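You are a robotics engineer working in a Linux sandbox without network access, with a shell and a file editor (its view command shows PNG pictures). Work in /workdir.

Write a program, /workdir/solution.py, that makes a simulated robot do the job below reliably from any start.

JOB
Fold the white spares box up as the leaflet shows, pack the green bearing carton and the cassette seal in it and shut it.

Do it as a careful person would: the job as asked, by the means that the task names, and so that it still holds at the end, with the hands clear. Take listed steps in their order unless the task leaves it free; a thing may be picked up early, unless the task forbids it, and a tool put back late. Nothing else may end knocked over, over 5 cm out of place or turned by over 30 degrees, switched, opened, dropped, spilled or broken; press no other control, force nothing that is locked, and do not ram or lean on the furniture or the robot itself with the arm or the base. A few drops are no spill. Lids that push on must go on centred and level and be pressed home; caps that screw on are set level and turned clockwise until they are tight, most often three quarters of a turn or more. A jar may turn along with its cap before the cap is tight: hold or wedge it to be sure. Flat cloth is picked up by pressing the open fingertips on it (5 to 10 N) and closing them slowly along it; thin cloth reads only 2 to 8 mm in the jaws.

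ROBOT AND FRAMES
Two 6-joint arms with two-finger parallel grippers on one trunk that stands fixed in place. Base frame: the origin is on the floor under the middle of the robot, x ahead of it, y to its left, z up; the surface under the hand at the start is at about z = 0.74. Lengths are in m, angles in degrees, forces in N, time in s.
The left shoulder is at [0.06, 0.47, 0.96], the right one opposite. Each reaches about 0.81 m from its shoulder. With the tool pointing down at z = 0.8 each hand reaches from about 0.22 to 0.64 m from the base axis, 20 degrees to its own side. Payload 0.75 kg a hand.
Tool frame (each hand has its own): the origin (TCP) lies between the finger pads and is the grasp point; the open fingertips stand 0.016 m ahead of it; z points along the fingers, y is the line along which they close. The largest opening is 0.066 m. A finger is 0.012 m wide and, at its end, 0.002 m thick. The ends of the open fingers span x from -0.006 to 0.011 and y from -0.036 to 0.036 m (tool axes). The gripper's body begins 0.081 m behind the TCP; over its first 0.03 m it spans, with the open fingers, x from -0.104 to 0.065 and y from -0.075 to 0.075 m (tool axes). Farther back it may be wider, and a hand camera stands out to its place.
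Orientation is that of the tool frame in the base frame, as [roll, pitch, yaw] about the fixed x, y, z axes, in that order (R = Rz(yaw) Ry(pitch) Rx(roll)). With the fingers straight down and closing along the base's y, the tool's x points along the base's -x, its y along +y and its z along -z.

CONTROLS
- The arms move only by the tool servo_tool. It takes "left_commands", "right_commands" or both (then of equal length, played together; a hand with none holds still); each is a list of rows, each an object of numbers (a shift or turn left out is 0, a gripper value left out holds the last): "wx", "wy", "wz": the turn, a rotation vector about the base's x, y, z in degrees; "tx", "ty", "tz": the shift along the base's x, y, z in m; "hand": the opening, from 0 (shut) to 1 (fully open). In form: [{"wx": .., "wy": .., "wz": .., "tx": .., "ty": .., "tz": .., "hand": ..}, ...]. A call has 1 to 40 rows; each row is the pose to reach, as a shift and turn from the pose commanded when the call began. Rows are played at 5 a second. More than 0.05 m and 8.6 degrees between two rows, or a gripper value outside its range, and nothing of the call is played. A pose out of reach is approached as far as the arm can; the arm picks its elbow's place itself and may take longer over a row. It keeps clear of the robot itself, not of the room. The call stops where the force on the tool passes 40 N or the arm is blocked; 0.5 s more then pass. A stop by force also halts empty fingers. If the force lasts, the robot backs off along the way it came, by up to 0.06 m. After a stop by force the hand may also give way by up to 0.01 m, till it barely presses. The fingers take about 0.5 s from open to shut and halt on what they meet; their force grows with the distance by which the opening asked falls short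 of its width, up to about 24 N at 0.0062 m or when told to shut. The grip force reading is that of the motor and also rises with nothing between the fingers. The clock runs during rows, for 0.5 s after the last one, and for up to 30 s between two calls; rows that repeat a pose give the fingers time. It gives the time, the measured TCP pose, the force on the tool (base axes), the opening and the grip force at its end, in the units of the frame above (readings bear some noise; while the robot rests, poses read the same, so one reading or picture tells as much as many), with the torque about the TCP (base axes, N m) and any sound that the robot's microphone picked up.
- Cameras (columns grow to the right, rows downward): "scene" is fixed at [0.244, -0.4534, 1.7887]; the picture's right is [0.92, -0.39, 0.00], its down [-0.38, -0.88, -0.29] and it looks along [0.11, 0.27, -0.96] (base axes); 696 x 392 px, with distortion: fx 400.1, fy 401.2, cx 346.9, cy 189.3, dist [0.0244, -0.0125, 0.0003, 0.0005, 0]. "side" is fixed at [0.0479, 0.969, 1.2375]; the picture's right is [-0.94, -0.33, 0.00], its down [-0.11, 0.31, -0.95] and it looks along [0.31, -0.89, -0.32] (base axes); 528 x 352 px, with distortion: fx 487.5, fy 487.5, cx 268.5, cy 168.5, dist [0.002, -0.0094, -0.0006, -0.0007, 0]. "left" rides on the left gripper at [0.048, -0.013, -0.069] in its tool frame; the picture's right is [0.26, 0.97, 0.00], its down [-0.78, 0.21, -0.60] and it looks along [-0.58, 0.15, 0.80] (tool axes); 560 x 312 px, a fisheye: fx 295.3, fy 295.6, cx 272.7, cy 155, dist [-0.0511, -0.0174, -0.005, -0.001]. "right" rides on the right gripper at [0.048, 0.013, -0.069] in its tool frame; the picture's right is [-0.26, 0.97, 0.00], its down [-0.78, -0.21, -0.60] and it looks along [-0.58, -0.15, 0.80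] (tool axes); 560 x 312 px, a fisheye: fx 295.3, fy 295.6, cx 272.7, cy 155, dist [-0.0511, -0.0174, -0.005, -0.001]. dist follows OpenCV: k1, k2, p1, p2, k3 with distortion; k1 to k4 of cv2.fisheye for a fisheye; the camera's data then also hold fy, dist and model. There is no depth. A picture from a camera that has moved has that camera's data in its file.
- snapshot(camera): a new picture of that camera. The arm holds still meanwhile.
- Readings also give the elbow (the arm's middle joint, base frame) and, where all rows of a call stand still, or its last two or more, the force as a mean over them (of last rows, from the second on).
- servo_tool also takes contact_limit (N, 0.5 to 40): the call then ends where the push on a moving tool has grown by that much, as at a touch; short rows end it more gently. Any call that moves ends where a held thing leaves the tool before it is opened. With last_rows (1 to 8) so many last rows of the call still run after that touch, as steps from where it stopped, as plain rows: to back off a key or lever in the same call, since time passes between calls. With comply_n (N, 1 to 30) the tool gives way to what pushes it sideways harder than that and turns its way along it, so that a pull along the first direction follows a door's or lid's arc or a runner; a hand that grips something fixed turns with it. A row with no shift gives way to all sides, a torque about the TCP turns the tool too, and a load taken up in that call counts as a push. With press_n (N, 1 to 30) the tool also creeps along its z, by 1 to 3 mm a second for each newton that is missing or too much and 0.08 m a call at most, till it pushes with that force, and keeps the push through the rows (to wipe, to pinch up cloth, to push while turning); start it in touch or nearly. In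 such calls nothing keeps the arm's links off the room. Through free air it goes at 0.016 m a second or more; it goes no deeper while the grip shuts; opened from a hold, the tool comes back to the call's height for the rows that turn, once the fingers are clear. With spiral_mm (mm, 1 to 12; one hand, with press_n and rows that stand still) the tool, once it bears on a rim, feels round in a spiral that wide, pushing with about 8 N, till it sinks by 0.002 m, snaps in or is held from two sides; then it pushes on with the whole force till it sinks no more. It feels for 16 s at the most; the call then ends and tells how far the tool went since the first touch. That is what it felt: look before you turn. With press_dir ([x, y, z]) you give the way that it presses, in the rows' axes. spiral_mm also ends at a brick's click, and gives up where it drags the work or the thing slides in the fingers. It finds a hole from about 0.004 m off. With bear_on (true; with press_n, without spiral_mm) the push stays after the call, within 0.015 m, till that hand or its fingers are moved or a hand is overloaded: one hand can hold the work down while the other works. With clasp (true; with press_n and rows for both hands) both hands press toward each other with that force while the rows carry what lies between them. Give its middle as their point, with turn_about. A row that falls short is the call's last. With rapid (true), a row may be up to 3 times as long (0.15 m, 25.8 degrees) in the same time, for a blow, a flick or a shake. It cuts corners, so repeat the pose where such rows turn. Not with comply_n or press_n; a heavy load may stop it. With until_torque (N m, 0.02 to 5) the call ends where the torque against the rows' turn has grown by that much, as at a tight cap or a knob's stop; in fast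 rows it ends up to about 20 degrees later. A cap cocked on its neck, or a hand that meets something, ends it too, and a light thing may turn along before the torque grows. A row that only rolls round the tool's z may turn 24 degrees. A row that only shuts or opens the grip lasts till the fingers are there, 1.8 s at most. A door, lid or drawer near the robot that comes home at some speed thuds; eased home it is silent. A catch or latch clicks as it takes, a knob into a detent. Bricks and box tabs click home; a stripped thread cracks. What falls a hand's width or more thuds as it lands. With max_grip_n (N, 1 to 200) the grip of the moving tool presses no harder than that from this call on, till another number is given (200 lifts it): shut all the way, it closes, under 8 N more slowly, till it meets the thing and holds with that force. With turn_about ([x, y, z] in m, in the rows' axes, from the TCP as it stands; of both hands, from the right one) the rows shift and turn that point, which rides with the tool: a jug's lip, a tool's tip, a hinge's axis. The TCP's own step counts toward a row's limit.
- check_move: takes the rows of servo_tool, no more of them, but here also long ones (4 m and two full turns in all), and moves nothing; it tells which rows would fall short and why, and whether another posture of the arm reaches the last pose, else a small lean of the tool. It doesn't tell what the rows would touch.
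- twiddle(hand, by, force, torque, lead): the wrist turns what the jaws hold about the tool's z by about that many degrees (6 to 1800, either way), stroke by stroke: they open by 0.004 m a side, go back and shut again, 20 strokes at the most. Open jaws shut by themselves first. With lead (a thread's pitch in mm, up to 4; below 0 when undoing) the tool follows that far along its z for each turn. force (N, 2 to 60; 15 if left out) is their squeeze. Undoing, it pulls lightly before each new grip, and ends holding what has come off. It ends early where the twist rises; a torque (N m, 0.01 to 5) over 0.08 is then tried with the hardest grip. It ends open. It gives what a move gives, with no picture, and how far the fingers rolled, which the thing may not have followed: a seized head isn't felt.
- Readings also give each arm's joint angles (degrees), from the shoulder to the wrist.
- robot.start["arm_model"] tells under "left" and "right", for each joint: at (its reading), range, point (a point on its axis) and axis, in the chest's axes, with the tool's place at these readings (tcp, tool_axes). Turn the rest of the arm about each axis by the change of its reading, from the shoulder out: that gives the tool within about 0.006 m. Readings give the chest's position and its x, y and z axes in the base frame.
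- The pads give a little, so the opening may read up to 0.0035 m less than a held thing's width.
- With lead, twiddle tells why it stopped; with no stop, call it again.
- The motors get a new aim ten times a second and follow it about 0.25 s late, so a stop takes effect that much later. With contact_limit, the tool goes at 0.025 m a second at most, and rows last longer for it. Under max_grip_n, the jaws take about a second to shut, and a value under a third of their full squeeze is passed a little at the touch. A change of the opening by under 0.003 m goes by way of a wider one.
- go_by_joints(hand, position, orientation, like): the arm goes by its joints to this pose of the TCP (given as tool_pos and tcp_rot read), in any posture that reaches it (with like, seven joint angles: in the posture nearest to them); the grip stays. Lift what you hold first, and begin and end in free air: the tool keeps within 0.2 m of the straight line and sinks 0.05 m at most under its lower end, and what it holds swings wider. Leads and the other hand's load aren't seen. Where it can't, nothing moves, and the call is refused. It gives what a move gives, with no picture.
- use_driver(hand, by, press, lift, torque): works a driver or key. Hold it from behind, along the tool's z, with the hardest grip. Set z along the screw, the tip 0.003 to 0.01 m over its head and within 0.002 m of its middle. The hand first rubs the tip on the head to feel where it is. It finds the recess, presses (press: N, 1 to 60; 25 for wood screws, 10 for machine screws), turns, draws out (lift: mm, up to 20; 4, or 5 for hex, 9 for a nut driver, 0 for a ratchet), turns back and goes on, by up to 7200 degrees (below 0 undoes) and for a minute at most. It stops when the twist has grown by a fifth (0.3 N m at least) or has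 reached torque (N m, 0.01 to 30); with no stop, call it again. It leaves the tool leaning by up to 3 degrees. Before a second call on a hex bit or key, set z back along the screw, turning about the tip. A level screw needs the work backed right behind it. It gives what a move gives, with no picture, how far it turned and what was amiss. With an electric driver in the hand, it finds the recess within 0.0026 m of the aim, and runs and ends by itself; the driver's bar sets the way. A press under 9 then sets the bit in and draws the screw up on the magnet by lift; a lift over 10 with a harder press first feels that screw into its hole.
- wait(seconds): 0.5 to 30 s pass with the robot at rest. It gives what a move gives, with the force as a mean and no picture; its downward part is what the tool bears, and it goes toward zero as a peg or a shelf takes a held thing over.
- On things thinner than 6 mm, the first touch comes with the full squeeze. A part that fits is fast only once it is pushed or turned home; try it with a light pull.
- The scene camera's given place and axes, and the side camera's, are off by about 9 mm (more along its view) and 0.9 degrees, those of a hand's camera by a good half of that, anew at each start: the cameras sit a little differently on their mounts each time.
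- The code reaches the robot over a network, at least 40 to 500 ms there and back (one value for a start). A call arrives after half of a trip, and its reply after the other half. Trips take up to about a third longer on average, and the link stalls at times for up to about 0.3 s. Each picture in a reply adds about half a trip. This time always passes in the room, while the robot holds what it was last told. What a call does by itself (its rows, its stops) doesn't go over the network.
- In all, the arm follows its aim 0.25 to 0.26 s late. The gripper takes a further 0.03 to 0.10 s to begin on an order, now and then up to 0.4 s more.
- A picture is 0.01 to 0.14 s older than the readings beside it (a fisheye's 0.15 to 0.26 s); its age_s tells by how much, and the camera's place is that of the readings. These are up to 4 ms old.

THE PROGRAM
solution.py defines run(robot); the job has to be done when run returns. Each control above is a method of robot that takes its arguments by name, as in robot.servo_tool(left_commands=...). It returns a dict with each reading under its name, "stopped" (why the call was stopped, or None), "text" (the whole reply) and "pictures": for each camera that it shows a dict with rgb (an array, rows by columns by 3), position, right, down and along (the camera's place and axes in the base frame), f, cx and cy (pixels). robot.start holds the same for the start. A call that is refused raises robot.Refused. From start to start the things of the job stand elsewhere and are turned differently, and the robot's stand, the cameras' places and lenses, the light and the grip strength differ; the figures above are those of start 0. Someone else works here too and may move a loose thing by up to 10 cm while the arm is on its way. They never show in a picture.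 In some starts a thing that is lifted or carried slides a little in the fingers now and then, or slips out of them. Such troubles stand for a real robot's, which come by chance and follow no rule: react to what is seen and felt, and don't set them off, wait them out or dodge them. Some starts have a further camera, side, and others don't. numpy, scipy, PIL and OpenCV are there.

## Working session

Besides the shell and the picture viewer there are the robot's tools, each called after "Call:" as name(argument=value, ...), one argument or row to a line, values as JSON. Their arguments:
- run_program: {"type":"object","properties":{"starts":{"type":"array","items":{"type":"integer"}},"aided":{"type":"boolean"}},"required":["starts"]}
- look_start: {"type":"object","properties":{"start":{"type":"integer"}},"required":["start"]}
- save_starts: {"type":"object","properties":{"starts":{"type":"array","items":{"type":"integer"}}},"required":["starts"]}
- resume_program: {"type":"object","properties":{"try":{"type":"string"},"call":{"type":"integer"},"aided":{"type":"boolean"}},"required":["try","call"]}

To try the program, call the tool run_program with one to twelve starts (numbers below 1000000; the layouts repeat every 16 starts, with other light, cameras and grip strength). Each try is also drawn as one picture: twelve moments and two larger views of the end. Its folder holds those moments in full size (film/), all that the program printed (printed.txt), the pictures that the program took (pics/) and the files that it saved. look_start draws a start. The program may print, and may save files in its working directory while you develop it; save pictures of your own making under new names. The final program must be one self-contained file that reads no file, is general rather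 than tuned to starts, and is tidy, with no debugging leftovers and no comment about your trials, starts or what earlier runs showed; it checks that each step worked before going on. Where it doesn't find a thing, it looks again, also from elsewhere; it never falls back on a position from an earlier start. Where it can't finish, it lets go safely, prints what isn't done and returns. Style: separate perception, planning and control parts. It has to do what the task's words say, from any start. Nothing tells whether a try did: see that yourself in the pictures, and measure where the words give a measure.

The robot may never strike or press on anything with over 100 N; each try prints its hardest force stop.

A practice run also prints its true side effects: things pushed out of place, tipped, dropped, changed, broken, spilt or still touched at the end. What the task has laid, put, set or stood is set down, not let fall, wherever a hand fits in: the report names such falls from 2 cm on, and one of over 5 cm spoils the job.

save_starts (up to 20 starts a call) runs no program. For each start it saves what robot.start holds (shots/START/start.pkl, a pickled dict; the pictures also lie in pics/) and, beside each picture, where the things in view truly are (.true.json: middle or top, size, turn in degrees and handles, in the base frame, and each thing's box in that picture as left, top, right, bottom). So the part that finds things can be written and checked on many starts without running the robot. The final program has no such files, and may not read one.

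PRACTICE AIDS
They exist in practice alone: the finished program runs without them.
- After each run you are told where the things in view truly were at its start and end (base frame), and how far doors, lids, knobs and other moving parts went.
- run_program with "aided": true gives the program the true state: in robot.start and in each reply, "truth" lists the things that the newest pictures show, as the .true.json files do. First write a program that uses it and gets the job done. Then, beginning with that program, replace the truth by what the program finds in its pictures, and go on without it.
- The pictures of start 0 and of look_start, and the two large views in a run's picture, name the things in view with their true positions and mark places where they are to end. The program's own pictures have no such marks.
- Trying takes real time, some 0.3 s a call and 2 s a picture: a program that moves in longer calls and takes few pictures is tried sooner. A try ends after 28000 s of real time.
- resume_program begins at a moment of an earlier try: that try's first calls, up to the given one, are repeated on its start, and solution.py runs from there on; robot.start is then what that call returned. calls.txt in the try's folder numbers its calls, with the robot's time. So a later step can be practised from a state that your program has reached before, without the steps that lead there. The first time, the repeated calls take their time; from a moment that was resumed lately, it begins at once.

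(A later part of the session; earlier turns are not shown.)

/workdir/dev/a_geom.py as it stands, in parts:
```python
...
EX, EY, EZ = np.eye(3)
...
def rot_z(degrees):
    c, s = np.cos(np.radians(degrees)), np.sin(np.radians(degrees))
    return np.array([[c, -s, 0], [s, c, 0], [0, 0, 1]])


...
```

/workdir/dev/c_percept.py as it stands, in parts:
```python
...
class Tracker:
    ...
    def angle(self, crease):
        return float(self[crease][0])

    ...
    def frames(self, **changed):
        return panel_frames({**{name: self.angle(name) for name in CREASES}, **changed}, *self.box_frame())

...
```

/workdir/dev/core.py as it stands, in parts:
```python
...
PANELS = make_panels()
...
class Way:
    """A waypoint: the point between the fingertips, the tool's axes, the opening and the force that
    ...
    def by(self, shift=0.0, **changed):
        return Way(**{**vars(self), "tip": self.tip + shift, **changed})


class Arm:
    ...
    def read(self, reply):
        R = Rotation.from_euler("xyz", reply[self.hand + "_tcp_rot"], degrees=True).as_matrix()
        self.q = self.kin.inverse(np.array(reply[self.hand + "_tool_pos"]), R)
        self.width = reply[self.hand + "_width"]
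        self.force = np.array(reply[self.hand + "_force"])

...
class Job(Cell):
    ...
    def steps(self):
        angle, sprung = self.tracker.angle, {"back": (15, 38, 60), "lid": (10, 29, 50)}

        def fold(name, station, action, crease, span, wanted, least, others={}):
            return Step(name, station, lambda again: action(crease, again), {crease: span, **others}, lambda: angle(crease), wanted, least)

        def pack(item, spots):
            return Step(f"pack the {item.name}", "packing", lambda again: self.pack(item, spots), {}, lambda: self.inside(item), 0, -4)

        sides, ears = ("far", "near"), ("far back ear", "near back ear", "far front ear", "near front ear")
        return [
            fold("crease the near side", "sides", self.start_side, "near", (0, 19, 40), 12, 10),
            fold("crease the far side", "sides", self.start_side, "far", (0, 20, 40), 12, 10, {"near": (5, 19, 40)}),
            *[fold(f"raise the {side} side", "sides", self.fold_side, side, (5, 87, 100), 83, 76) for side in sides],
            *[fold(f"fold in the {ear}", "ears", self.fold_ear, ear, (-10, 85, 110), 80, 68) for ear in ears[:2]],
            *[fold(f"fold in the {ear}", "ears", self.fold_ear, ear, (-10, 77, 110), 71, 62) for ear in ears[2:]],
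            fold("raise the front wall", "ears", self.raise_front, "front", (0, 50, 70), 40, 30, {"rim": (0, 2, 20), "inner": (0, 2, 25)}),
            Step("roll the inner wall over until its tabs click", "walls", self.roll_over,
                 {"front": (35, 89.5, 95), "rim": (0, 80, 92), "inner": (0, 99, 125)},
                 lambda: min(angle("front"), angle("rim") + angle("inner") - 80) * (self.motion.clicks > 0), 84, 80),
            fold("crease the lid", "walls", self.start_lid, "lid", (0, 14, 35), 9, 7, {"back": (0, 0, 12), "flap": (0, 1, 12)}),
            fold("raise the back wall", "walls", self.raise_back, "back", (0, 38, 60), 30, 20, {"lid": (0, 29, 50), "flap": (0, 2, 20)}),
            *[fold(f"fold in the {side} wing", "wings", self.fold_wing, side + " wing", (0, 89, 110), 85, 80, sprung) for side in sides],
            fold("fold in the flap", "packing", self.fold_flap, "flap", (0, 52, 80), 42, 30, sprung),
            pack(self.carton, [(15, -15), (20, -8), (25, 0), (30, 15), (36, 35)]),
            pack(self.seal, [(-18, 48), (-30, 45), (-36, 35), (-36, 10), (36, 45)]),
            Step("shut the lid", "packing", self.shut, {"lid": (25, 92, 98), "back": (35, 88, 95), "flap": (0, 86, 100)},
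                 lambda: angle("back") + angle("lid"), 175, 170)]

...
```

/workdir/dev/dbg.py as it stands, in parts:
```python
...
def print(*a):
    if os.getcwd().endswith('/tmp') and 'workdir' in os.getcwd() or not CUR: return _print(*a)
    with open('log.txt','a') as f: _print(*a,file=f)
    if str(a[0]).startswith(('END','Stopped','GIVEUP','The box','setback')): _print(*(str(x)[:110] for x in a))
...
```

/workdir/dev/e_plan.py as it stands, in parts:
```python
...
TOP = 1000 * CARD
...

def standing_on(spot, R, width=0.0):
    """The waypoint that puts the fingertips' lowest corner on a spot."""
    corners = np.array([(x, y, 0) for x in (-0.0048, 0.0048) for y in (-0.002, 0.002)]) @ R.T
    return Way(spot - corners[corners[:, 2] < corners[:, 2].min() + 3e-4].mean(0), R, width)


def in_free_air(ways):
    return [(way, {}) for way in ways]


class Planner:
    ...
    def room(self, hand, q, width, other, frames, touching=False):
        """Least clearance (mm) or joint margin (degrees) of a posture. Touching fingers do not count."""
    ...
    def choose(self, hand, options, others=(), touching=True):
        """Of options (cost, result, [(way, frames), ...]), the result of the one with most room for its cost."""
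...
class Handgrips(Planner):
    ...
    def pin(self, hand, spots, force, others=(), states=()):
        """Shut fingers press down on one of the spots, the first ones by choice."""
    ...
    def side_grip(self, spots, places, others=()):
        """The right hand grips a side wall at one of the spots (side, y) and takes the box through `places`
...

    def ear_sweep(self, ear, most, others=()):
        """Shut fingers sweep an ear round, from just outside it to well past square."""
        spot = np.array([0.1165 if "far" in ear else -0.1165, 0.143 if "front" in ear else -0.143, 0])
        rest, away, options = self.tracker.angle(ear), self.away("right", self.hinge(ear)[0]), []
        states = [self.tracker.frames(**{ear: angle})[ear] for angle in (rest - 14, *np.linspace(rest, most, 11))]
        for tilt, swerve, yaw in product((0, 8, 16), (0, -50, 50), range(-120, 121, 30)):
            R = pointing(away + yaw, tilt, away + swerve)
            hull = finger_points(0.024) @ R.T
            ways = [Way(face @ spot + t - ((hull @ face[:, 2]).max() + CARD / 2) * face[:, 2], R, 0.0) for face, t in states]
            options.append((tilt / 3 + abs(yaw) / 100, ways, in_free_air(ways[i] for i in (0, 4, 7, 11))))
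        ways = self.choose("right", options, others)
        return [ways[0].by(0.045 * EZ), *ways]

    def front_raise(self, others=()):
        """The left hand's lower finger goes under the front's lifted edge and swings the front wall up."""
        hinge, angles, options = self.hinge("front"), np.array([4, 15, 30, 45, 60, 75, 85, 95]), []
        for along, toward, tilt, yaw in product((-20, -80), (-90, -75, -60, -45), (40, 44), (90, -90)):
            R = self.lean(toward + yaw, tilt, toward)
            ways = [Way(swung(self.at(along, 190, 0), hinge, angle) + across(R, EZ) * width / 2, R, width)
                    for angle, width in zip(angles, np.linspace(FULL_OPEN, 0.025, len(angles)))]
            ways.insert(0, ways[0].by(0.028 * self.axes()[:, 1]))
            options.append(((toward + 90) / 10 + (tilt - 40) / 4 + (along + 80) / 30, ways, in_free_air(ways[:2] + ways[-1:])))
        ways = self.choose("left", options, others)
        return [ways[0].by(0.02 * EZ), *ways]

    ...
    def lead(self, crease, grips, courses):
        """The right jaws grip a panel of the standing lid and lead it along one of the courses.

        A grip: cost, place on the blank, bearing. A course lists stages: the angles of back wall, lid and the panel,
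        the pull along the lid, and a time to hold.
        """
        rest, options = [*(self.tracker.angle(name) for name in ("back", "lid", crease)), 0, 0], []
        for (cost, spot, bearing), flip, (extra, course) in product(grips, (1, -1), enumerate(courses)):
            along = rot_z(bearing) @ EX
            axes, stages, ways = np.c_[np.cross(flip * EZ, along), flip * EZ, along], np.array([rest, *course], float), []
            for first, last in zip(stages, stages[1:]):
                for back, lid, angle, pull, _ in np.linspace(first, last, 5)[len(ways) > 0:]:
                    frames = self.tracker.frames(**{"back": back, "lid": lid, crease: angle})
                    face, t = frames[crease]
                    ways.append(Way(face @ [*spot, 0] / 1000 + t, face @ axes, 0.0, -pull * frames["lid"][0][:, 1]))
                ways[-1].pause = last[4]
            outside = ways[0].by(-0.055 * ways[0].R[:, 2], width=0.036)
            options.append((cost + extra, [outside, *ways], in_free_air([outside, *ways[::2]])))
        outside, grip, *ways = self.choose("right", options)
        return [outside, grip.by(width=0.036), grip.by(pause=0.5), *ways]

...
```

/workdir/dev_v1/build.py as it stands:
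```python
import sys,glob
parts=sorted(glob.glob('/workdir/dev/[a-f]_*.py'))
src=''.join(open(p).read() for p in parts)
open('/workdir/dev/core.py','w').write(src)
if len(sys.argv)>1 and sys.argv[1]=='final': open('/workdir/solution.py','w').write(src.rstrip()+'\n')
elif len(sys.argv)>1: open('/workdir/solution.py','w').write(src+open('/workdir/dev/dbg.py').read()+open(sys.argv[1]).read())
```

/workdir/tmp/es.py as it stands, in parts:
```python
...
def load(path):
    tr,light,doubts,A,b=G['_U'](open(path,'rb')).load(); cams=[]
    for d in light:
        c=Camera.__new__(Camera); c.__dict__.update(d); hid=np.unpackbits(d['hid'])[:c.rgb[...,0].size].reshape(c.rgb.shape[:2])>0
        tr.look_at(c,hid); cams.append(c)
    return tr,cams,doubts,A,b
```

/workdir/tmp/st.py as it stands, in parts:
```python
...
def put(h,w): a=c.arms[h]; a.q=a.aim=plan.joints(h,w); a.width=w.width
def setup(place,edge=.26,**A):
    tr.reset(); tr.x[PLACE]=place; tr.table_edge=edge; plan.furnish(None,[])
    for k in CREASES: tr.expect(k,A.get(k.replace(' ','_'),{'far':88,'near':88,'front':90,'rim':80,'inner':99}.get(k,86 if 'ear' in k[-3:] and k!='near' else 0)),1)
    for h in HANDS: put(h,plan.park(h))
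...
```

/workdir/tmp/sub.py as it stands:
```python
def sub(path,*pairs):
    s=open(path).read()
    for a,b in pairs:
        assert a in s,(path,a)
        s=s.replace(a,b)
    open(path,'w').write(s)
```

```bash
cd /workdir; sed -e 's/  */ /g' runs/052_start15/log.txt | cut -c1-190 | head -100
```

```text
from None
 17 est s0.98/328 box [453. -82.1 -2.6] err [ 1. 4.9 -0.6] 0.1s
 17 bearing carton by scene: True q0.69 [ 0.6144 0.302 -1. ] true ([0.61, 0.301, 0.754], 177.0)
 17 cassette seal by scene: True q0.89 [0.6031 0.2079 0. ] true ([0.601, 0.205, 0.752], -6.0)
== 0 crease the near side: call 18 t=50.00
 21 est s0.96/282 l0.90/113 box [453.2 -82.7 -2.5] err [ 1.2 4.3 -0.5] 0.1s
 27 est s0.96/237 r0.82/55 box [452.5 -83.5 -2.5] err [ 0.5 3.5 -0.5] 0.1s
 29 mv | l [-72 177 6] e[-0.8 0.4 1.8] F[ 2 -2 15] w0 | r [ 0 -126 5] e[ 0. -1.1 2.1] F[ 4 2 18] w0 [452 -87 741 -2 0]
 34 est s1.00/261 box [ 435.5 -231. -16.1] err [ 0.5 4. -0.1] 0.1s
 37 est s1.00/209 l0.89/113 box [ 435.9 -231.6 -15.8] err [0.9 3.4 0.2] 0.1s
 40 mv | l [-109 83 7] e[-0.9 0.6 1.6] F[ 1 -4 23] w0 [435 -234 742 -16 0]
 43 est s1.00/170 r0.80/90 box [ 437.1 -229.9 -15.7] err [2.1 4.1 0.3] 0.1s
 48 mv | r [123 60 8] e[ 0. -3.4 2.6] F[-9 -4 16] w64 [435 -234 742 -16 0]
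 49 mv | r [112 60 10] e[-2.1 -3.6 2. ] F[26 -1 -5] w66 [431 -235 742 -17 0]
 51 mv | r [67 84 60] e[-39.4 24.3 -0.8] F[-10 -5 2] w66 [431 -235 742 -17 0]
 53 mv | r [124 61 9] e[ 0.9 -1.9 2.6] F[-12 -4 5] w65 [429 -231 742 -17 0]
 57 est s1.00/263 box [ 431.3 -227.1 -16.7] err [2.3 3.9 0.3] near=1~2.8(0.97)T-0 0.1s
 59 est s1.00/263 r0.97/88 box [ 433. -226.8 -16.5] err [4. 4.2 0.5] near=2~1.6(0.98)T-0 0.1s
 61 est s1.00/263 r0.92/117 box [ 433.7 -227.3 -16.4] err [4.7 3.7 0.6] near=2~0.8(0.92)T-0 0.2s
 65 est s1.00/220 l0.68/74 box [ 433.7 -227.1 -16.4] err [4.7 3.9 0.6] 0.1s
 70 mv | l [-108 85 5] e[1.5 1.7 1.1] F[ 3 -7 20] w0 [429 -230 742 -17 0]
 73 est s0.98/168 r0.85/94 box [ 433.7 -225.9 -16.4] err [4.7 4.1 0.6] 0.1s
 75 mv | r [123 60 8] e[-0.3 -3.1 3.3] F[-17 -8 19] w64 [429 -229 742 -17 0]
 76 mv | r [111 61 10] e[-2.9 -1.7 1.4] F[18 -3 -3] w66 [426 -230 742 -17 0]
 78 mv | r [65 89 65] e[-39.8 27.1 0.9] F[-10 -5 1] w66 [425 -230 742 -17 0]
 80 mv | r [122 64 9] e[-0.4 0.6 3.1] F[-11 -4 4] w65 [424 -226 742 -17 0]
 84 est s1.00/266 box [ 429. -222.5 -16.9] err [5. 3.5 0.1] near=2~2.8(0.96)T-0 0.1s
 86 est s1.00/266 r0.96/92 box [ 429.6 -221.7 -16.8] err [5.6 4.3 0.2] near=0~1.2(0.98)T-0 0.1s
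 90 est s1.00/221 l0.90/72 box [ 429.5 -221.8 -16.8] err [5.5 4.2 0.2] 0.1s
 95 mv | l [-111 83 5] e[-1. -0.6 1.1] F[ 5 -12 19] w0 [424 -227 742 -17 0]
 98 est s0.98/171 r0.84/96 box [ 429.4 -221.7 -16.9] err [5.4 4.3 0.1] 0.1s
 101 mv | r [127 60 9] e[ 3.8 -3.1 3.6] F[-7 -4 10] w65 [424 -226 742 -17 0]
 102 mv | r [111 60 12] e[-3.3 -3.1 3.2] F[24 0 -5] w66 [420 -226 742 -18 0]
 104 mv | r [63 86 70] e[-40.8 26.1 0.4] F[-10 -4 1] w66 [420 -226 742 -18 0]
 106 mv | r [122 64 9] e[-1.1 0.6 3.3] F[-13 -4 6] w66 [419 -221 742 -17 0]
 110 est s1.00/268 box [ 424.1 -216.6 -17. ] err [ 5.1 4.4 -0. ] near=1~2.8(0.97) 0.1s
 112 est s1.00/268 r1.00/90 box [ 424.3 -216.4 -17. ] err [ 5.3 4.6 -0. ] near=0~1.2(0.98) 0.2s
 116 est s1.00/222 l0.93/103 box [ 424.1 -216.6 -17. ] err [ 5.1 4.4 -0. ] 0.1s
 122 est s1.00/202 r0.95/57 box [ 424.3 -217. -17. ] err [5.3 4. 0. ] 0.1s
 124 mv | l [-74 177 6] e[-2.6 -1. 1.4] F[ 0 -1 14] w0 | r [ -2 -126 4] e[-1.5 -1.3 1.5] F[-2 -1 28] w0 [419 -221 741 -17 0]
 129 est s1.00/256 box [ 432.7 -238.3 -17.3] err [5.7 4.7 0.7] 0.1s
 132 est s0.99/208 l0.91/118 box [ 432.7 -238.3 -17.3] err [5.7 4.7 0.7] 0.1s
 137 mv | l [-107 82 7] e[ 1.6 -0.4 1.4] F[ 0 -4 22] w0 [427 -243 742 -18 0]
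 140 est s0.99/167 r0.84/95 box [ 432.9 -238. -17.4] err [5.9 5. 0.6] 0.1s
 143 mv | r [125 62 8] e[ 2.1 -1.4 3.2] F[-12 -4 13] w65 [427 -242 742 -18 0]
 144 mv | r [113 64 9] e[-1. -0.2 1.5] F[23 -3 -4] w66 [427 -242 742 -18 0]
 146 mv | r [65 92 70] e[-41. 28.2 2.7] F[-9 -4 3] w66 near=2 [428 -241 746 -17 2]
 148 mv | r [120 65 8] e[-2.8 1.5 2.7] F[-15 -5 8] w65 near=8 [426 -238 741 -17 0]
 152 est s1.00/259 box [ 432. -233.9 -16.7] err [6. 4.1 0.3] near=3~2.9(0.97)T8 0.1s
 154 est s1.00/259 r0.98/87 box [ 432.4 -233.5 -16.7] err [6.4 4.5 0.3] near=6~1.6(0.98)T8 0.2s
 156 est s1.00/259 r0.88/116 box [ 432.5 -233.7 -16.6] err [6.5 4.3 0.4] near=9~0.7(0.89)T8 0.2s
 160 est s1.00/210 l0.85/111 box [ 432.7 -233.6 -16.7] err [6.7 4.4 0.3] 0.1s
 166 mv | l [-108 81 7] e[ 0.7 -1.3 1.2] F[ 9 -17 22] w0 near=5 [425 -236 749 -17 5]
 169 est s0.94/171 r0.57/94 box [ 431.5 -233.3 -16.8] err [6.5 1.7 0.2] 0.2s
 171 mv | r [125 61 8] e[ 2.5 -2.8 3.6] F[-12 -6 12] w66 near=2 [425 -235 744 -17 2]
 172 mv | r [110 62 11] e[-3.8 -1.4 2.2] F[24 0 -4] w66 [423 -234 745 -17 2]
 ! 173 stopped in row 32 (left hand): the force on the tool passed its limit at 40 N (t []
setback: stopped in row 32 (left hand): the force on the tool passed its limit at 40 N (the readings are from after the stop); the commanded pose is now the measured one
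 174 mv | l [-113 78 9] e[-2.8 -2.4 0.6] F[-3 4 1] w16 back=-2 far=4 near=50 [386 -222 820 -16 52]
 ! 177 ['heard: thud']
 178 est s0.11/255 box [ 428.9 -236.9 -19. ] err [ 86.9 330.1 158. ] near=28~3.7(0.13) 0.6s
 180 est s0.12/258 r0.05/203 box [ 429.2 -236.3 -19.1] err [ 87.2 330.7 157.9] near=19~2.4(0.17) 1.1s
 182 est s0.13/260 r0.07/195 box [ 429.3 -236.6 -19.1] err [ 87.3 330.4 157.9] near=-10~2.4(0.19) 0.9s
Stopped: the box is not to be seen. Not done: crease the near side; crease the far side; raise the far side; raise the near side; fold in the far back ear; fold in the near back ear; fold in
END call 183 t 498.1 {'front': 0, 'rim': 0, 'inner': 0, 'back': 0, 'lid': 0, 'flap': 0, 'far': 0, 'ffe': 0, 'fbe': 0, 'fw': 0, 'near': -10, 'nfe': 0, 'nbe': 0, 'nw': 0}
```

```bash
cd /workdir; cat tmp/es.py; cat > tmp/t9.py <<'E'
import sys,glob; sys.path.insert(0,'/workdir/tmp'); sys.path.insert(0,'/workdir/dev')
from es import *
for pat in sys.argv[1:]:
  for f in sorted(glob.glob('/workdir/runs/'+pat)):
    r=load(f); A,b=r[3],r[4]
    print(f[-22:],{''.join(w[0] for w in k.split()) if ' ' in k else k:round(v,1) for k,v in sorted(A.items()) if abs(v)>0.15},None if b is None else (b*[1e3,1e3,1e3,1,1]).round(1))
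E
python tmp/t9.py '052_start11/es_1[2-9]*' '052_start11/es_2[01]*' '047_start11/es_1[6-9]*' '047_start11/es_2[0-4]*'
```

```text
"""load(es file) -> tracker, cameras, doubts, true angles, true box"""
import sys,types,pickle,os,glob,numpy as np
mod=types.ModuleType('solx'); sys.modules['solx']=mod; G=mod.__dict__
exec(compile(open('/workdir/dev/core.py').read()+open('/workdir/dev/dbg.py').read(),'solution.py','exec'),G)
globals().update({k:v for k,v in G.items() if k[0]!='_' and k!='print'})
def load(path):
    tr,light,doubts,A,b=G['_U'](open(path,'rb')).load(); cams=[]
    for d in light:
        c=Camera.__new__(Camera); c.__dict__.update(d); hid=np.unpackbits(d['hid'])[:c.rgb[...,0].size].reshape(c.rgb.shape[:2])>0
        tr.look_at(c,hid); cams.append(c)
    return tr,cams,doubts,A,b
052_start11/es_120.pkl {'fbe': 0.3, 'fw': 1.4, 'near': 23.8, 'nw': 1.3} [ 437. -240.  741.  -18.    0.]
052_start11/es_122.pkl {'fbe': 0.3, 'fw': 1.4, 'near': 23.8, 'nw': 1.3} [ 437. -240.  741.  -18.    0.]
052_start11/es_126.pkl {'far': 17.5, 'fbe': 0.3, 'ffe': 1.0, 'fw': 1.4, 'front': 0.8, 'near': 23.8, 'nfe': 1.0} [ 437. -240.  741.  -18.    0.]
052_start11/es_134.pkl {'back': -0.2, 'fbe': -1.2, 'fw': 1.4, 'lid': 0.2, 'near': 23.1, 'nw': 1.3} [ 436. -241.  742.  -18.    0.]
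052_start11/es_138.pkl {'back': -0.2, 'far': 85.0, 'fbe': -1.2, 'front': 0.6, 'lid': 0.2, 'near': 23.1, 'nfe': 0.6, 'nw': 1.3} [ 436. -241.  742.  -18.    0.]
052_start11/es_146.pkl {'far': 84.4, 'fbe': -1.1, 'fw': 1.3, 'near': 84.7, 'nbe': -1.2, 'nw': 1.2} [ 434. -242.  741.  -18.    0.]
052_start11/es_150.pkl {'far': 84.4, 'fbe': -1.1, 'ffe': -1.0, 'near': 84.7, 'nbe': -1.2, 'nfe': -1.1, 'nw': 1.2} [ 434. -242.  741.  -18.    0.]
052_start11/es_157.pkl {'fbe': -1.1, 'fw': 1.3, 'near': 84.7, 'nbe': -1.2, 'nw': 1.2} [ 413. -242.  741.   -1.    0.]
052_start11/es_160.pkl {'far': 84.3, 'ffe': -1.0, 'front': 0.2, 'near': 84.7, 'nbe': -1.2, 'nfe': -1.1, 'nw': 1.2} [ 413. -242.  741.   -1.    0.]
052_start11/es_165.pkl {'far': 84.3, 'fbe': -1.1, 'ffe': -1.0, 'fw': 1.3, 'inner': 0.2, 'near': 84.7, 'nfe': -1.1} [ 414. -243.  741.   -2.    0.]
052_start11/es_172.pkl {'fbe': 88.1, 'fw': 1.3, 'near': 84.6, 'nbe': -1.2, 'nw': 1.2} [ 407. -238.  742.   -3.    0.]
052_start11/es_174.pkl {'fbe': 88.1, 'fw': 1.3, 'near': 84.6, 'nbe': -1.2, 'nw': 1.2} [ 407. -238.  742.   -3.    0.]
052_start11/es_177.pkl {'fbe': 88.1, 'fw': 1.3, 'near': 84.6, 'nbe': -1.2, 'nw': 1.2} [ 407. -238.  742.   -3.    0.]
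052_start11/es_181.pkl {'far': 78.5, 'fbe': 88.1, 'ffe': -1.0, 'near': 84.6, 'nfe': -1.1, 'nw': 1.2} [ 407. -238.  742.   -3.    0.]
052_start11/es_187.pkl {'fbe': 88.1, 'ffe': -1.0, 'inner': 0.2, 'near': 84.6, 'nbe': -1.2, 'nfe': -1.1, 'nw': 1.2, 'rim': -0.2} [ 406. -237.  741.   -3.    0.]
052_start11/es_194.pkl {'fbe': 87.9, 'fw': 1.3, 'flap': 0.3, 'near': 84.7, 'nbe': 3.1, 'nw': 1.2} [ 458. -229.  742.    7.    0.]
052_start11/es_196.pkl {'fbe': 87.9, 'fw': 1.3, 'flap': 0.3, 'near': 84.7, 'nbe': 3.1, 'nw': 1.2} [ 458. -229.  742.    7.    0.]
052_start11/es_200.pkl {'far': 78.5, 'fbe': 87.9, 'ffe': -1.0, 'near': 84.7, 'nbe': 3.1, 'nfe': -1.2, 'nw': 1.2} [ 458. -229.  742.    7.    0.]
052_start11/es_207.pkl {'back': -0.2, 'fbe': 87.9, 'fw': 1.2, 'flap': 0.3, 'lid': 0.2, 'near': 84.7, 'nbe': 3.1, 'nw': 1.2} [ 413. -243.  742.    0.    0.]
052_start11/es_210.pkl {'far': 78.5, 'fbe': 87.9, 'ffe': -1.0, 'flap': 0.3, 'near': 84.7, 'nbe': 3.1, 'nfe': -1.2, 'nw': 1.2} [ 413. -243.  742.    0.    0.]
052_start11/es_216.pkl {'fbe': 87.8, 'ffe': -1.0, 'near': 84.7, 'nbe': 3.1, 'nfe': -1.2, 'nw': 1.2} [ 413. -242.  742.    0.    0.]
047_start11/es_167.pkl {'fbe': -1.0, 'fw': 1.3, 'near': 82.3, 'nbe': -0.7, 'nw': 1.2} [ 447. -230.  742.  -18.    0.]
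047_start11/es_170.pkl {'far': 79.8, 'fbe': -1.0, 'ffe': -0.9, 'near': 82.3, 'nbe': -0.7, 'nfe': -0.8, 'nw': 1.2} [ 447. -230.  742.  -18.    0.]
047_start11/es_182.pkl {'fbe': -1.0, 'fw': 1.3, 'near': 82.3, 'nbe': -0.7, 'nw': 1.2} [ 411. -241.  741.   -1.    0.]
047_start11/es_185.pkl {'far': 79.8, 'ffe': -0.9, 'near': 82.3, 'nbe': -0.7, 'nfe': -0.8, 'nw': 1.2} [ 411. -241.  741.   -1.    0.]
047_start11/es_191.pkl {'far': 79.8, 'fbe': -1.0, 'ffe': -0.9, 'fw': 1.3, 'inner': 0.2, 'near': 82.2, 'nfe': -0.8} [ 410. -241.  742.   -1.    0.]
047_start11/es_198.pkl {'fbe': 86.8, 'fw': 1.3, 'near': 82.1, 'nbe': -0.7, 'nw': 1.1} [ 407. -236.  742.   -1.    0.]
047_start11/es_200.pkl {'fbe': 86.8, 'fw': 1.3, 'near': 82.1, 'nbe': -0.7, 'nw': 1.1} [ 407. -236.  742.   -1.    0.]
047_start11/es_203.pkl {'fbe': 86.8, 'fw': 1.3, 'near': 82.1, 'nbe': -0.7, 'nw': 1.1} [ 407. -236.  742.   -1.    0.]
047_start11/es_207.pkl {'far': 75.9, 'ffe': -0.9, 'near': 82.1, 'nbe': -0.7, 'nfe': -0.8, 'nw': 1.1} [ 407. -236.  742.   -1.    0.]
047_start11/es_215.pkl {'fbe': 86.8, 'ffe': -0.9, 'near': 82.1, 'nbe': -0.7, 'nfe': -0.8, 'nw': 1.1} [ 407. -236.  742.   -1.    0.]
047_start11/es_222.pkl {'fbe': 86.7, 'fw': 1.2, 'near': 68.8, 'nbe': 94.2, 'nw': 1.1} [ 421. -229.  742.    3.    0.]
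047_start11/es_224.pkl {'fbe': 86.7, 'fw': 1.2, 'near': 68.8, 'nbe': 94.2, 'nw': 1.1} [ 421. -229.  742.    3.    0.]
047_start11/es_228.pkl {'far': 75.9, 'fbe': 86.7, 'ffe': -0.9, 'fw': 1.2, 'inner': 0.3, 'near': 68.8, 'nbe': 94.2, 'nfe': -0.8, 'rim': -0.3} [ 421. -229.  742.    3.    0.]
047_start11/es_238.pkl {'fbe': 86.7, 'fw': 1.2, 'near': 68.8, 'nbe': 94.1, 'nw': 1.1} [ 411. -243.  741.    0.    0.]
047_start11/es_241.pkl {'far': 81.2, 'ffe': -0.8, 'inner': 0.3, 'near': 68.8, 'nbe': 94.1, 'nfe': -0.8, 'nw': 1.1, 'rim': -0.3} [ 411. -243.  741.    0.    0.]
047_start11/es_247.pkl {'far': 81.1, 'fbe': 86.7, 'ffe': -0.8, 'inner': 0.3, 'near': 68.9, 'nbe': 94.1, 'nfe': -0.7, 'rim': -0.3} [ 410. -242.  742.    0.    0.]
```

```bash
cd /workdir; ls runs/052_start11/pics | sed -n '30,60p' | tr '\n' ' '; sed -e 's/  */ /g' runs/047_start11/log.txt 2>/dev/null| cut -c1-170 | awk '/== 4/{f=1} /== 6/{f=0} f' | head -40
```

```text
033_scene.png 034_right.json 034_right.png 044_scene.json 044_scene.png 047_scene.json 047_scene.png 048_left.json 048_left.png 054_scene.json 054_scene.png 055_right.json 055_right.png 071_scene.json 071_scene.png 073_right.json 073_right.png 078_scene.json 078_scene.png 079_left.json 079_left.png 088_scene.json 088_scene.png 089_right.json 089_right.png 104_scene.json 104_scene.png 106_right.json 106_right.png 110_scene.json 110_scene.png 
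```

```bash
cd /workdir; cat dev/a_geom.py | sed -n 1,140p; cat tmp/st.py tmp/s3.py
```

```text
"""Fold the white spares box, pack the bearing carton and the cassette seal, and shut the box."""
from collections import namedtuple
from contextlib import suppress
from itertools import product

import cv2
import numpy as np
from scipy.ndimage import gaussian_filter, map_coordinates
from scipy.spatial.transform import Rotation

# ======================================================================================
# Geometry: frames, the arms, the hands and the cameras
# ======================================================================================

HANDS = ("left", "right")
EX, EY, EZ = np.eye(3)
RAD = np.pi / 180
TABLE_Z = 0.740
TIP_AHEAD = 0.016
FULL_OPEN = 0.066


class GiveUp(Exception):
    """The job cannot be carried on."""


class Setback(Exception):
    """A step has gone wrong, and may be tried again."""


def unit(v):
    v = np.asarray(v, float)
    return v / np.linalg.norm(v, axis=-1, keepdims=True)


def from_rotvec(w):
    return Rotation.from_rotvec(w, degrees=True).as_matrix()


def to_rotvec(R):
    return Rotation.from_matrix(R).as_rotvec(degrees=True)


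def turn(axis, degrees):
    return from_rotvec(unit(axis) * degrees)


def rot_y(degrees):
    c, s = np.cos(np.radians(degrees)), np.sin(np.radians(degrees))
    return np.array([[c, 0, s], [0, 1, 0], [-s, 0, c]])


def rot_z(degrees):
    c, s = np.cos(np.radians(degrees)), np.sin(np.radians(degrees))
    return np.array([[c, -s, 0], [s, c, 0], [0, 0, 1]])


def wrap(degrees):
    return (degrees + 180) % 360 - 180


def nearest_rotation(M):
    U, _, V = np.linalg.svd(M)
    return U @ V


def pointing(yaw, tilt=0.0, toward=0.0):
    """Fingers down, turned by `yaw`, then leant by `tilt` so that they point to the bearing `toward`."""
    return rot_z(toward) @ rot_y(-tilt) @ rot_z(yaw - toward) @ rot_y(180)


class Kinematics:
    """An arm with a ball wrist. Angles: bearing, upper arm from upright, elbow bend, roll, pitch, roll."""

    def __init__(self, model, chest):
        point = np.array(model["point"]) + chest
        self.shoulder = point[1]
        self.upper = np.linalg.norm(point[3] - point[1])
        self.fore = np.linalg.norm(point[5] - point[3])
        self.hand = np.linalg.norm(np.array(model["tcp"]) + chest - point[5])

    def forward(self, q):
        """TCP, tool axes, and a point and the direction of each joint's axis."""
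        R1 = rot_z(q[0])
        R3 = R1 @ rot_y(q[1] + q[2])
        R4 = R3 @ rot_z(q[3])
        R = R4 @ rot_y(q[4]) @ rot_z(q[5])
        elbow = self.shoulder + R1 @ rot_y(q[1])[:, 2] * self.upper
        wrist = elbow + R3[:, 2] * self.fore
        points = np.array([self.shoulder, self.shoulder, elbow, wrist, wrist, wrist])
        axes = np.array([EZ, R1[:, 1], R1[:, 1], R3[:, 2], R4[:, 1], R[:, 2]])
        return wrist + R[:, 2] * self.hand, R, points, axes

    def inverse(self, tcp, R):
        d = tcp - R[:, 2] * self.hand - self.shoulder
        cosine = (d @ d - self.upper ** 2 - self.fore ** 2) / (2 * self.upper * self.fore)
        bend = np.arccos(np.clip(cosine, -1, 1))
        upper = np.arctan2(np.hypot(d[0], d[1]), d[2]) - np.arctan2(
            self.fore * np.sin(bend), self.upper + self.fore * np.cos(bend))
        q = np.degrees([np.arctan2(d[1], d[0]), upper, bend])
        W = (rot_z(q[0]) @ rot_y(q[1] + q[2])).T @ R
        return np.r_[q, np.degrees([np.arctan2(W[1, 2], W[0, 2]), np.arccos(np.clip(W[2, 2], -1, 1)),
                                    np.arctan2(W[2, 1], -W[2, 0])])]

    @staticmethod
    def margin(q):
        """Degrees left to the nearest joint limit or singular posture."""
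        return min(77 - q[1], q[2] - 18, 155 - q[2], 150 - abs(q[3]), q[4] - 12, 121 - q[4], 168 - abs(q[5]))

    def levers(self, q):
        """Lever of the hand's weight about each joint."""
        _, R, points, axes = self.forward(q)
        return -np.cross(axes, points[4] + 0.08 * R[:, 2] - points)[:, 2]


def camera_mount(hand):
    """Place and axes of a hand's camera in its tool frame."""
    s = -1 if hand == "left" else 1
    right, along = unit([-0.26 * s, 0.97, 0]), unit([-0.58, -0.15 * s, 0.80])
    return np.array([0.048, 0.013 * s, -0.069]), nearest_rotation(np.c_[right, np.cross(along, right), along])


def finger_hull(side, width):
    """Corners of one finger in the tool frame."""
    sections = [(16, -4.8, 4.8, 0, 2), (-40, -25, 22, 5, 24), (-60, -27, 26, 2, 25), (-81, -27, 26, 2, 25)]
    return np.array([(x, side * (500 * width + y), z) for z, x0, x1, y0, y1 in sections
                     for x in (x0, x1) for y in (y0, y1)]) / 1000


def finger_points(depth):
    """Corners of the shut fingers' last `depth`, in the tool's axes, from the point between their tips."""
    hulls = [finger_hull(side, 0.0) for side in (-1, 1)]
    rings = [hull[:4] + (hull[4:8] - hull[:4]) * u for hull in hulls for u in (0, depth / 0.056)]
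    return np.vstack(rings) - TIP_AHEAD * EZ


def hand_balls(hand, width):
    """Balls (x, y, z, radius) in the tool frame that cover the hand."""
    balls = [(0, s * (500 * width + y), z, r) for s in (-1, 1)
             for y, z, r in ((1, 12, 6), (3, 2, 10), (7, -12, 15), (12, -32, 22), (14, -60, 26))]
import sys; sys.path.insert(0,'/workdir/dev')
from core import *
import pickle
st=pickle.load(open('/workdir/shots/11/start.pkl','rb'))
class R: start=st
c=Job(R); tr,plan=c.tracker,c.plan
def put(h,w): a=c.arms[h]; a.q=a.aim=plan.joints(h,w); a.width=w.width
def setup(place,edge=.26,**A):
    tr.reset(); tr.x[PLACE]=place; tr.table_edge=edge; plan.furnish(None,[])
    for k in CREASES: tr.expect(k,A.get(k.replace(' ','_'),{'far':88,'near':88,'front':90,'rim':80,'inner':99}.get(k,86 if 'ear' in k[-3:] and k!='near' else 0)),1)
    for h in HANDS: put(h,plan.park(h))
def room(f):
    try: r=f(); return round(plan.least_room),r
    except Setback: return round(plan.least_room),None
def held(f):
    a,w=room(f)
    if w is None: return a,
    b,p=room(lambda:plan.pin('left',[(-10,30,TOP),(-30,40,TOP),(-40,55,TOP)],16,w[::-3],[tr.frames(),tr.frames(back=91,lid=30)]))
    if p is None: return a,b
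    put('left',p[1]); d,_=room(f); put('left',plan.park('left')); return a,b,d
from st import *
for place in ((.43,-.235,-18),(.46,-.22,-18),(.40,-.235,-18),(.40,-.25,-25),(.44,-.235,-25)):
    setup(place,far=0,near=0,front=0,rim=0,inner=0,far_front_ear=0,far_back_ear=0,near_front_ear=0,near_back_ear=0)
    a,p=room(lambda:plan.pin('left',[(-111,85,TOP),(-111,65,TOP)],19,states=[plan.tipped('near',0),plan.tipped('near',42)]))
    put('left',p[1]); r,w=room(lambda:plan.tip_up('near','right',65,42)); R=plan.axes().T@w[2].R
    print(place,a,r,'tilt',np.degrees(np.arcsin(-R[0,2])).round(),'roll',np.degrees(np.arcsin(R[1,2])).round(),plan.joints('right',w[2]).round())
```

```bash
cd /workdir; cat > tmp/e1.py <<'E'
import sys; sys.path.insert(0,'/workdir/tmp')
from sub import sub
s=open('/workdir/dev/e_plan.py').read()
a=s.index('    def ear_sweep'); b=s.index('    def front_raise')
s=s[:a]+'''    def ear_fold(self, ear, most, others=()):
        """The jaws clamp an ear from above and turn it about its crease, while they keep its side wall upright."""
        side, rest, options = PANELS[ear].parent, self.tracker.angle(ear), []
        s, e = 1 if side == "far" else -1, 1 if "front" in ear else -1
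        stages = [{}] + [{side: 88, ear: angle} for angle in np.linspace(rest + 4, most, 12)]
        states = [self.tracker.frames(**stage)[ear] for stage in stages]
        for flip, lean in product((1, -1), (0, -8, 8, -16, 16)):
            axes = in_plane(90 + 90 * s - s * e * lean, flip)
            ways = [Way(face @ [s * 0.122, e * (0.145 + lean / 8000), 0] + t, face @ axes, 0.0) for face, t in states]
            astride = ways[0].by(width=0.03)
            options.append((abs(lean) / 4, [astride.by(0.04 * EZ), astride, *ways], in_free_air([astride, *ways[::3]])))
        return self.choose("right", options, others)

'''+s[b:]
open('/workdir/dev/e_plan.py','w').write(s)
sub('/workdir/dev/e_plan.py',
('''def standing_on(''','''def in_plane(bearing, flip):
    """Tool axes, in the blank's frame, for jaws that clamp the card and point along it."""
    along = rot_z(bearing) @ EX
    return np.c_[np.cross(flip * EZ, along), flip * EZ, along]


def standing_on('''),
('''            along = rot_z(bearing) @ EX
            axes, stages, ways = np.c_[np.cross(flip * EZ, along), flip * EZ, along], np.array([rest, *course], float), []
''','''            axes, stages, ways = in_plane(bearing, flip), np.array([rest, *course], float), []
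'''))
s=open('/workdir/dev/a_geom.py').read()
a=s.index('def finger_points'); b=s.index('def hand_balls')
open('/workdir/dev/a_geom.py','w').write(s[:a]+s[b:])
E
python tmp/e1.py; grep -n "finger_points" dev/[a-f]_*.py; python dev/build.py
cat > tmp/s4.py <<'E'
from st import *
import itertools
flat=dict(front=0,rim=0,inner=0,far=85,near=85,far_front_ear=0,far_back_ear=0,near_front_ear=0,near_back_ear=0)
SP={"far front ear": [(-70, 190), (-60, 135),(-30,190)],"near front ear": [(70, 192), (40, 192)]}
for place in [(.41,-.24,0),(.39,-.25,0),(.39,-.26,10),(.40,-.27,0),(.42,-.26,10),(.42,-.27,0),(.42,-.25,20),(.44,-.26,10)]:
    out=[]
    for ear in ("far back ear", "near back ear", "far front ear", "near front ear"):
        setup(place,**flat); most=151 if 'back' in ear else 136
        a,w=room(lambda:plan.ear_fold(ear,most)); b=d=None
        if w:
            b,p=room(lambda:plan.pin('left',[(*x,TOP) for x in SP.get(ear,[(0,185),(0,140)])],12,w[::3]))
            if p: put('left',p[1]); d,_=room(lambda:plan.ear_fold(ear,most))
        out.append((a,b,d))
    setup(place,front=0,rim=0,inner=0,far=85,near=85)
    a,w=room(plan.front_raise); b=None
    if w: b,_=room(lambda:plan.side_grip([(-1, y) for y in (30, 10, -10, -30)], [(*place, 0), (*place, 0.03)], w[1::2]))
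    print(place,out,a,b)
E
cd tmp; time OMP_NUM_THREADS=1 python s4.py
```

```text
(0.41, -0.24, 0) [(12, 12, 12), (11, 12, 11), (8, 12, 8), (12, 7, 12)] 12 9
(0.39, -0.25, 0) [(12, 12, 12), (9, 12, 9), (11, 12, 11), (12, 8, 12)] 11 9
(0.39, -0.26, 10) [(12, 12, 12), (11, 12, 11), (11, 12, 11), (-3, 11, -3)] 5 9
(0.4, -0.27, 0) [(12, 9, 12), (10, 9, 10), (12, 12, 12), (12, 4, 12)] 10 9
(0.42, -0.26, 10) [(12, 12, 12), (12, 12, 12), (8, 12, 8), (12, 8, 12)] 3 9
(0.42, -0.27, 0) [(12, 9, 12), (11, 9, 11), (10, 12, 10), (12, 1, 12)] 8 9
(0.42, -0.25, 20) [(12, 12, 12), (12, 12, 12), (9, 12, 11), (7, 12, 5)] 0 9
(0.44, -0.26, 10) [(12, 9, 12), (12, 9, 12), (6, 12, 6), (12, 6, 12)] 5 9
real	0m4.910s
user	0m4.694s
sys	0m0.076s
```

```bash
cd /workdir; for s in 0 8 13; do echo "--- $s"; sed -e 's/  */ /g' runs/052_start$s/log.txt | cut -c1-150 | awk '/== 0/{f=1} /== 2/{f=0} f' | grep -v ' est ' | grep -v 'mv | l.*| r' | head -42 | sed -e 's/ mv |//' -e 's/the force on the tool.*//'; done
```

```text
--- 0
== 0 crease the near side: call 18 t=53.30
 38 l [-109 82 6] e[-0.5 0.3 0.9] F[ 7 -12 18] w0 [434 -229 742 -14 0]
 44 r [125 63 7] e[ 2.6 -0.3 2.3] F[ 0 -1 6] w65 [434 -228 742 -14 0]
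 45 r [112 62 9] e[-1.9 -0.7 1.9] F[23 -1 -5] w66 [430 -228 742 -15 0]
 47 r [67 90 63] e[-39.4 27.4 3.1] F[-9 -4 3] w66 [429 -228 742 -15 0]
 49 r [124 64 9] e[1.2 0.8 2.7] F[-11 -4 2] w66 [428 -225 742 -15 0]
 63 l [-111 83 6] e[-2.2 1.5 0.7] F[ 3 -6 19] w0 [427 -223 742 -15 0]
 70 r [124 61 7] e[ 1.1 -2. 2.3] F[-17 -8 13] w64 [427 -222 742 -15 0]
 71 r [110 61 9] e[-3.5 -2.5 1.7] F[25 0 -3] w66 [421 -224 742 -16 0]
 73 r [67 89 64] e[-37.7 27.9 0.5] F[-9 -4 2] w66 [421 -223 742 -16 0]
 75 r [122 63 8] e[-0.3 0.3 1.8] F[-14 -6 6] w65 [420 -219 742 -16 0]
 107 l [-107 82 7] e[ 1. -1.2 1. ] F[ 3 0 24] w0 [430 -236 742 -18 0]
 113 r [123 61 7] e[ 0.5 -2.3 2.3] F[-19 -8 12] w64 [430 -236 742 -18 0]
 114 r [114 61 12] e[-0.2 -2.5 4.5] F[25 -2 -4] w66 [430 -236 743 -18 1]
 116 r [103 67 80] e[-4.2 5.4 10.5] F[ 2 -9 4] w66 back=4 far=2 front=4 near=17 [427 -232 769 -16 17]
 118 r [123 62 7] e[ 0.2 -1.7 1.5] F[-12 -4 3] w66 back=0 front=1 near=20 [418 -223 741 -12 0]
== 1 crease the far side: call 126 t=404.40
 149 r [112 90 4] e[ 0.2 -1.7 0.4] F[15 10 20] w0 far=-0 [430 -239 742 -17 0]
 tip_up left room 3 tilt 49 to -32 br -90 tip [-103. 81. 24.] joints:3(b0) table:8(b3) (0.0s)
 157 l [-98 83 76] e[-1.7 1.8 -2.6] F[0 0 3] w66 back=3 far=13 front=3 near=26 [431 -242 762 -16 12]
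 159 l [-127 84 23] e[ 2.5 2.3 -1. ] F[ 5 -9 -8] w66 back=0 far=18 front=1 [432 -246 741 -17 0]
--- 8
== 0 crease the near side: call 18 t=47.90
 34 cassette seal by scene: True q0.79 [0.5564 0.3081 0. ] true ([0.553, 0.307, 0.752], -126.0)
 41 l [-108 84 6] e[0.1 1.4 0. ] F[ 3 -5 22] w0 [436 -230 742 -16 0]
 50 r [124 58 7] e[ 1.2 -4.1 1.1] F[-19 -8 16] w64 [435 -229 742 -16 0]
 51 r [112 56 7] e[-1.9 -6.3 0.9] F[14 -4 0] w66 [433 -230 742 -16 0]
 53 r [70 80 55] e[-36.7 23.5 -2.8] F[-9 -3 3] w66 [433 -230 742 -16 0]
 55 r [124 60 7] e[ 1.7 -2.9 0.9] F[-12 -2 4] w65 [432 -229 742 -16 0]
 67 l [-110 84 2] e[ 0.3 0.3 -1.6] F[ 2 -8 19] w0 [431 -228 742 -17 0]
 75 r [121 61 7] e[-1.4 -2.2 1.5] F[-14 -6 15] w64 [431 -227 742 -17 0]
 76 r [112 63 8] e[-2.3 -0.1 1.2] F[23 -1 -4] w66 [429 -228 742 -17 0]
 78 r [68 90 63] e[-38. 26.9 0.6] F[-11 -4 2] w66 [428 -227 742 -17 0]
 80 r [124 65 7] e[0.9 1.6 0.9] F[-14 -4 6] w65 [427 -225 742 -17 0]
 95 l [-110 85 2] e[ 0.2 0.9 -1.4] F[ 3 -7 21] w0 [427 -223 742 -17 0]
 100 r [123 62 7] e[ 0.2 -0.9 1.4] F[-14 -5 12] w65 [426 -222 742 -17 0]
 101 r [111 61 8] e[-2.6 -2.3 1.2] F[22 -2 -5] w66 [424 -222 742 -17 0]
 103 r [65 85 65] e[-39.4 24.7 -0.7] F[-10 -4 1] w66 [424 -222 742 -17 0]
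 105 r [124 63 7] e[ 1.5 -0.6 0.8] F[-13 -4 5] w66 [423 -218 741 -17 0]
 137 l [-110 83 6] e[-1.4 1. 0. ] F[ 0 -1 23] w0 [428 -240 742 -18 0]
 142 r [123 61 6] e[-0.1 -1.8 1.3] F[-20 -9 16] w64 [428 -240 742 -18 0]
 143 r [113 62 7] e[-1.2 -0.7 1. ] F[26 -2 -4] w66 [427 -240 742 -18 0]
 145 r [104 67 72] e[-2. 4.6 6.5] F[ 2 -8 4] w66 front=4 near=15 [424 -237 766 -17 15]
 147 r [123 65 7] e[0.3 2.3 1.1] F[-14 -4 6] w66 front=0 near=20 [413 -225 742 -12 0]
== 1 crease the far side: call 156 t=453.60
 180 r [112 94 4] e[0.9 1.6 0.5] F[ 6 4 22] w0 [427 -240 742 -17 0]
 tip_up left room 2 tilt 49 to -32 br -90 tip [-104. 81. 24.] joints:2(b0) table:8(b3) (0.0s)
 188 l [-97 83 77] e[-1. 2.2 -1.8] F[-1 3 2] w66 back=3 far=13 fw=3 front=3 near=26 [429 -243 762 -17 13]
 190 l [-130 82 24] e[-0.5 0.6 0.9] F[ 4 -9 -8] w66 back=-0 far=18 front=1 [431 -247 741 -17 0]
--- 13
== 0 crease the near side: call 18 t=46.50
 60 l [-107 82 9] e[ 0.9 -0.4 4.2] F[ 6 -11 22] w0 [464 -223 742 -17 0]
 69 r [123 59 7] e[ 0.1 -3.4 1.9] F[-13 -4 14] w65 [464 -222 742 -17 0]
 70 r [111 58 8] e[-2.4 -4.7 1. ] F[18 -2 -3] w66 [461 -223 742 -18 0]
 72 r [68 85 56] e[-38.6 27.3 -2.5] F[-9 -4 3] w66 [458 -224 742 -19 0]
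 74 r [125 61 8] e[ 2.1 -1.8 2. ] F[-14 -4 7] w65 [457 -221 742 -19 0]
 87 l [-107 82 10] e[0.5 0.3 4.5] F[ 1 -1 22] w0 [456 -220 742 -19 0]
 93 r [124 60 7] e[ 0.7 -2.6 2. ] F[-13 -5 11] w65 [456 -219 742 -19 0]
 94 r [111 58 8] e[-3.2 -4.4 0.7] F[13 -6 -2] w66 [451 -221 742 -21 0]
 96 r [65 84 64] e[-40.2 26.2 1.3] F[-5 -2 2] w66 [450 -221 742 -21 0]
 98 r [124 63 8] e[1.1 0. 1.7] F[-12 -4 4] w66 [448 -217 742 -21 0]
 129 l [-105 82 10] e[ 2.2 -1.1 3.6] F[ 2 -1 26] w0 [466 -225 742 -18 0]
 138 r [124 60 7] e[ 1.3 -2.9 1.6] F[ 1 -2 13] w65 [466 -224 742 -18 0]
 139 r [111 57 8] e[-2.7 -5.2 1.4] F[15 -4 -1] w66 [462 -226 742 -19 0]
 141 r [60 84 62] e[-44.4 26.5 -3.6] F[-8 -4 2] w66 [461 -226 742 -19 0]
 143 r [120 64 8] e[-2.7 1.7 2. ] F[-15 -4 10] w65 [467 -222 742 -19 0]
 158 l [-107 82 10] e[ 0.9 -1.6 3.4] F[ 5 -5 22] w0 [467 -223 742 -19 0]
 166 r [125 61 7] e[ 1.9 -1.5 1.9] F[-13 -6 12] w65 [467 -223 742 -19 0]
 167 r [112 59 8] e[-2.2 -3.8 0.9] F[19 -4 -4] w66 [464 -224 742 -20 0]
 169 r [63 87 64] e[-41.5 28.5 -1.4] F[-9 -3 2] w66 [464 -224 742 -20 0]
 171 r [123 64 8] e[0.5 1.3 1.6] F[-14 -5 6] w66 [461 -219 742 -20 0]
 188 l [-108 81 9] e[-0.1 -1.5 3.4] F[ 0 1 22] w0 [462 -220 742 -20 0]
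 193 r [126 58 7] e[ 3.2 -4.8 1.8] F[-10 -4 12] w65 [461 -220 742 -20 0]
 194 r [112 57 9] e[-2. -5.9 1.3] F[23 -2 -1] w66 [460 -220 742 -20 0]
 196 r [103 57 72] e[-2.6 -0. 5.6] F[ 1 -9 4] w66 back=-2 front=3 near=15 [455 -219 766 -21 15]
 198 r [126 58 9] e[ 3.7 -4.2 2.3] F[-13 -4 5] w66 back=-0 front=0 near=20 [445 -207 742 -15 0]
== 1 crease the far side: call 205 t=560.50
 227 r [116 89 3] e[-0.4 -1.6 -0.1] F[12 7 20] w0 [466 -226 742 -18 0]
 choose tip_up left failed -51
 option 24 [ 7. -51.] worst q [-61. 69. 17. 18. 49. 31.] tip [-22. 79. 196.] joints:-1(b0) other:53(b23)
 option 2 [ 2. -51.] worst q [ -61. 70. 17. 18. 49. -149.] tip [-22. 79. 196.] joints:-1(b0) other:56(b0)
setback: the left hand finds no posture with enough room
 228 r [113 90 8] e[-2.2 1.3 4.3] F[10 4 -3] w16 [460 -232 742 -18 0]
 240 r [109 74 4] e[ 2.4 0.7 -0.5] F[ 8 6 23] w0 [461 -231 742 -18 0]
 choose tip_up left failed -51
 option 1 [-51. 6.] worst q [-66. 66. 62. 76. 11. 140.] tip [-103. 81. 24.] joints:-1(b0) table:8(b8)
 option 23 [-51. 7.] worst q [-66. 66. 63. 77. 11. -40.] tip [-103. 81. 24.] joints:-1(b0) table:8(b3)
setback: the left hand finds no posture with enough room
 241 r [111 78 8] e[1.4 4.6 4.2] F[-7 -3 4] w16 [460 -235 741 -18 0]
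 254 r [109 91 4] e[ 1.8 -1.8 -0.4] F[ 6 5 23] w0 [459 -235 742 -18 0]
 choose tip_up left failed -54
 option 22 [-54. 11.] worst q [-65. 66. 66. 131. 8. -98.] tip [-103. 84. 22.] joints:-4(b0) table:6(b3)
```

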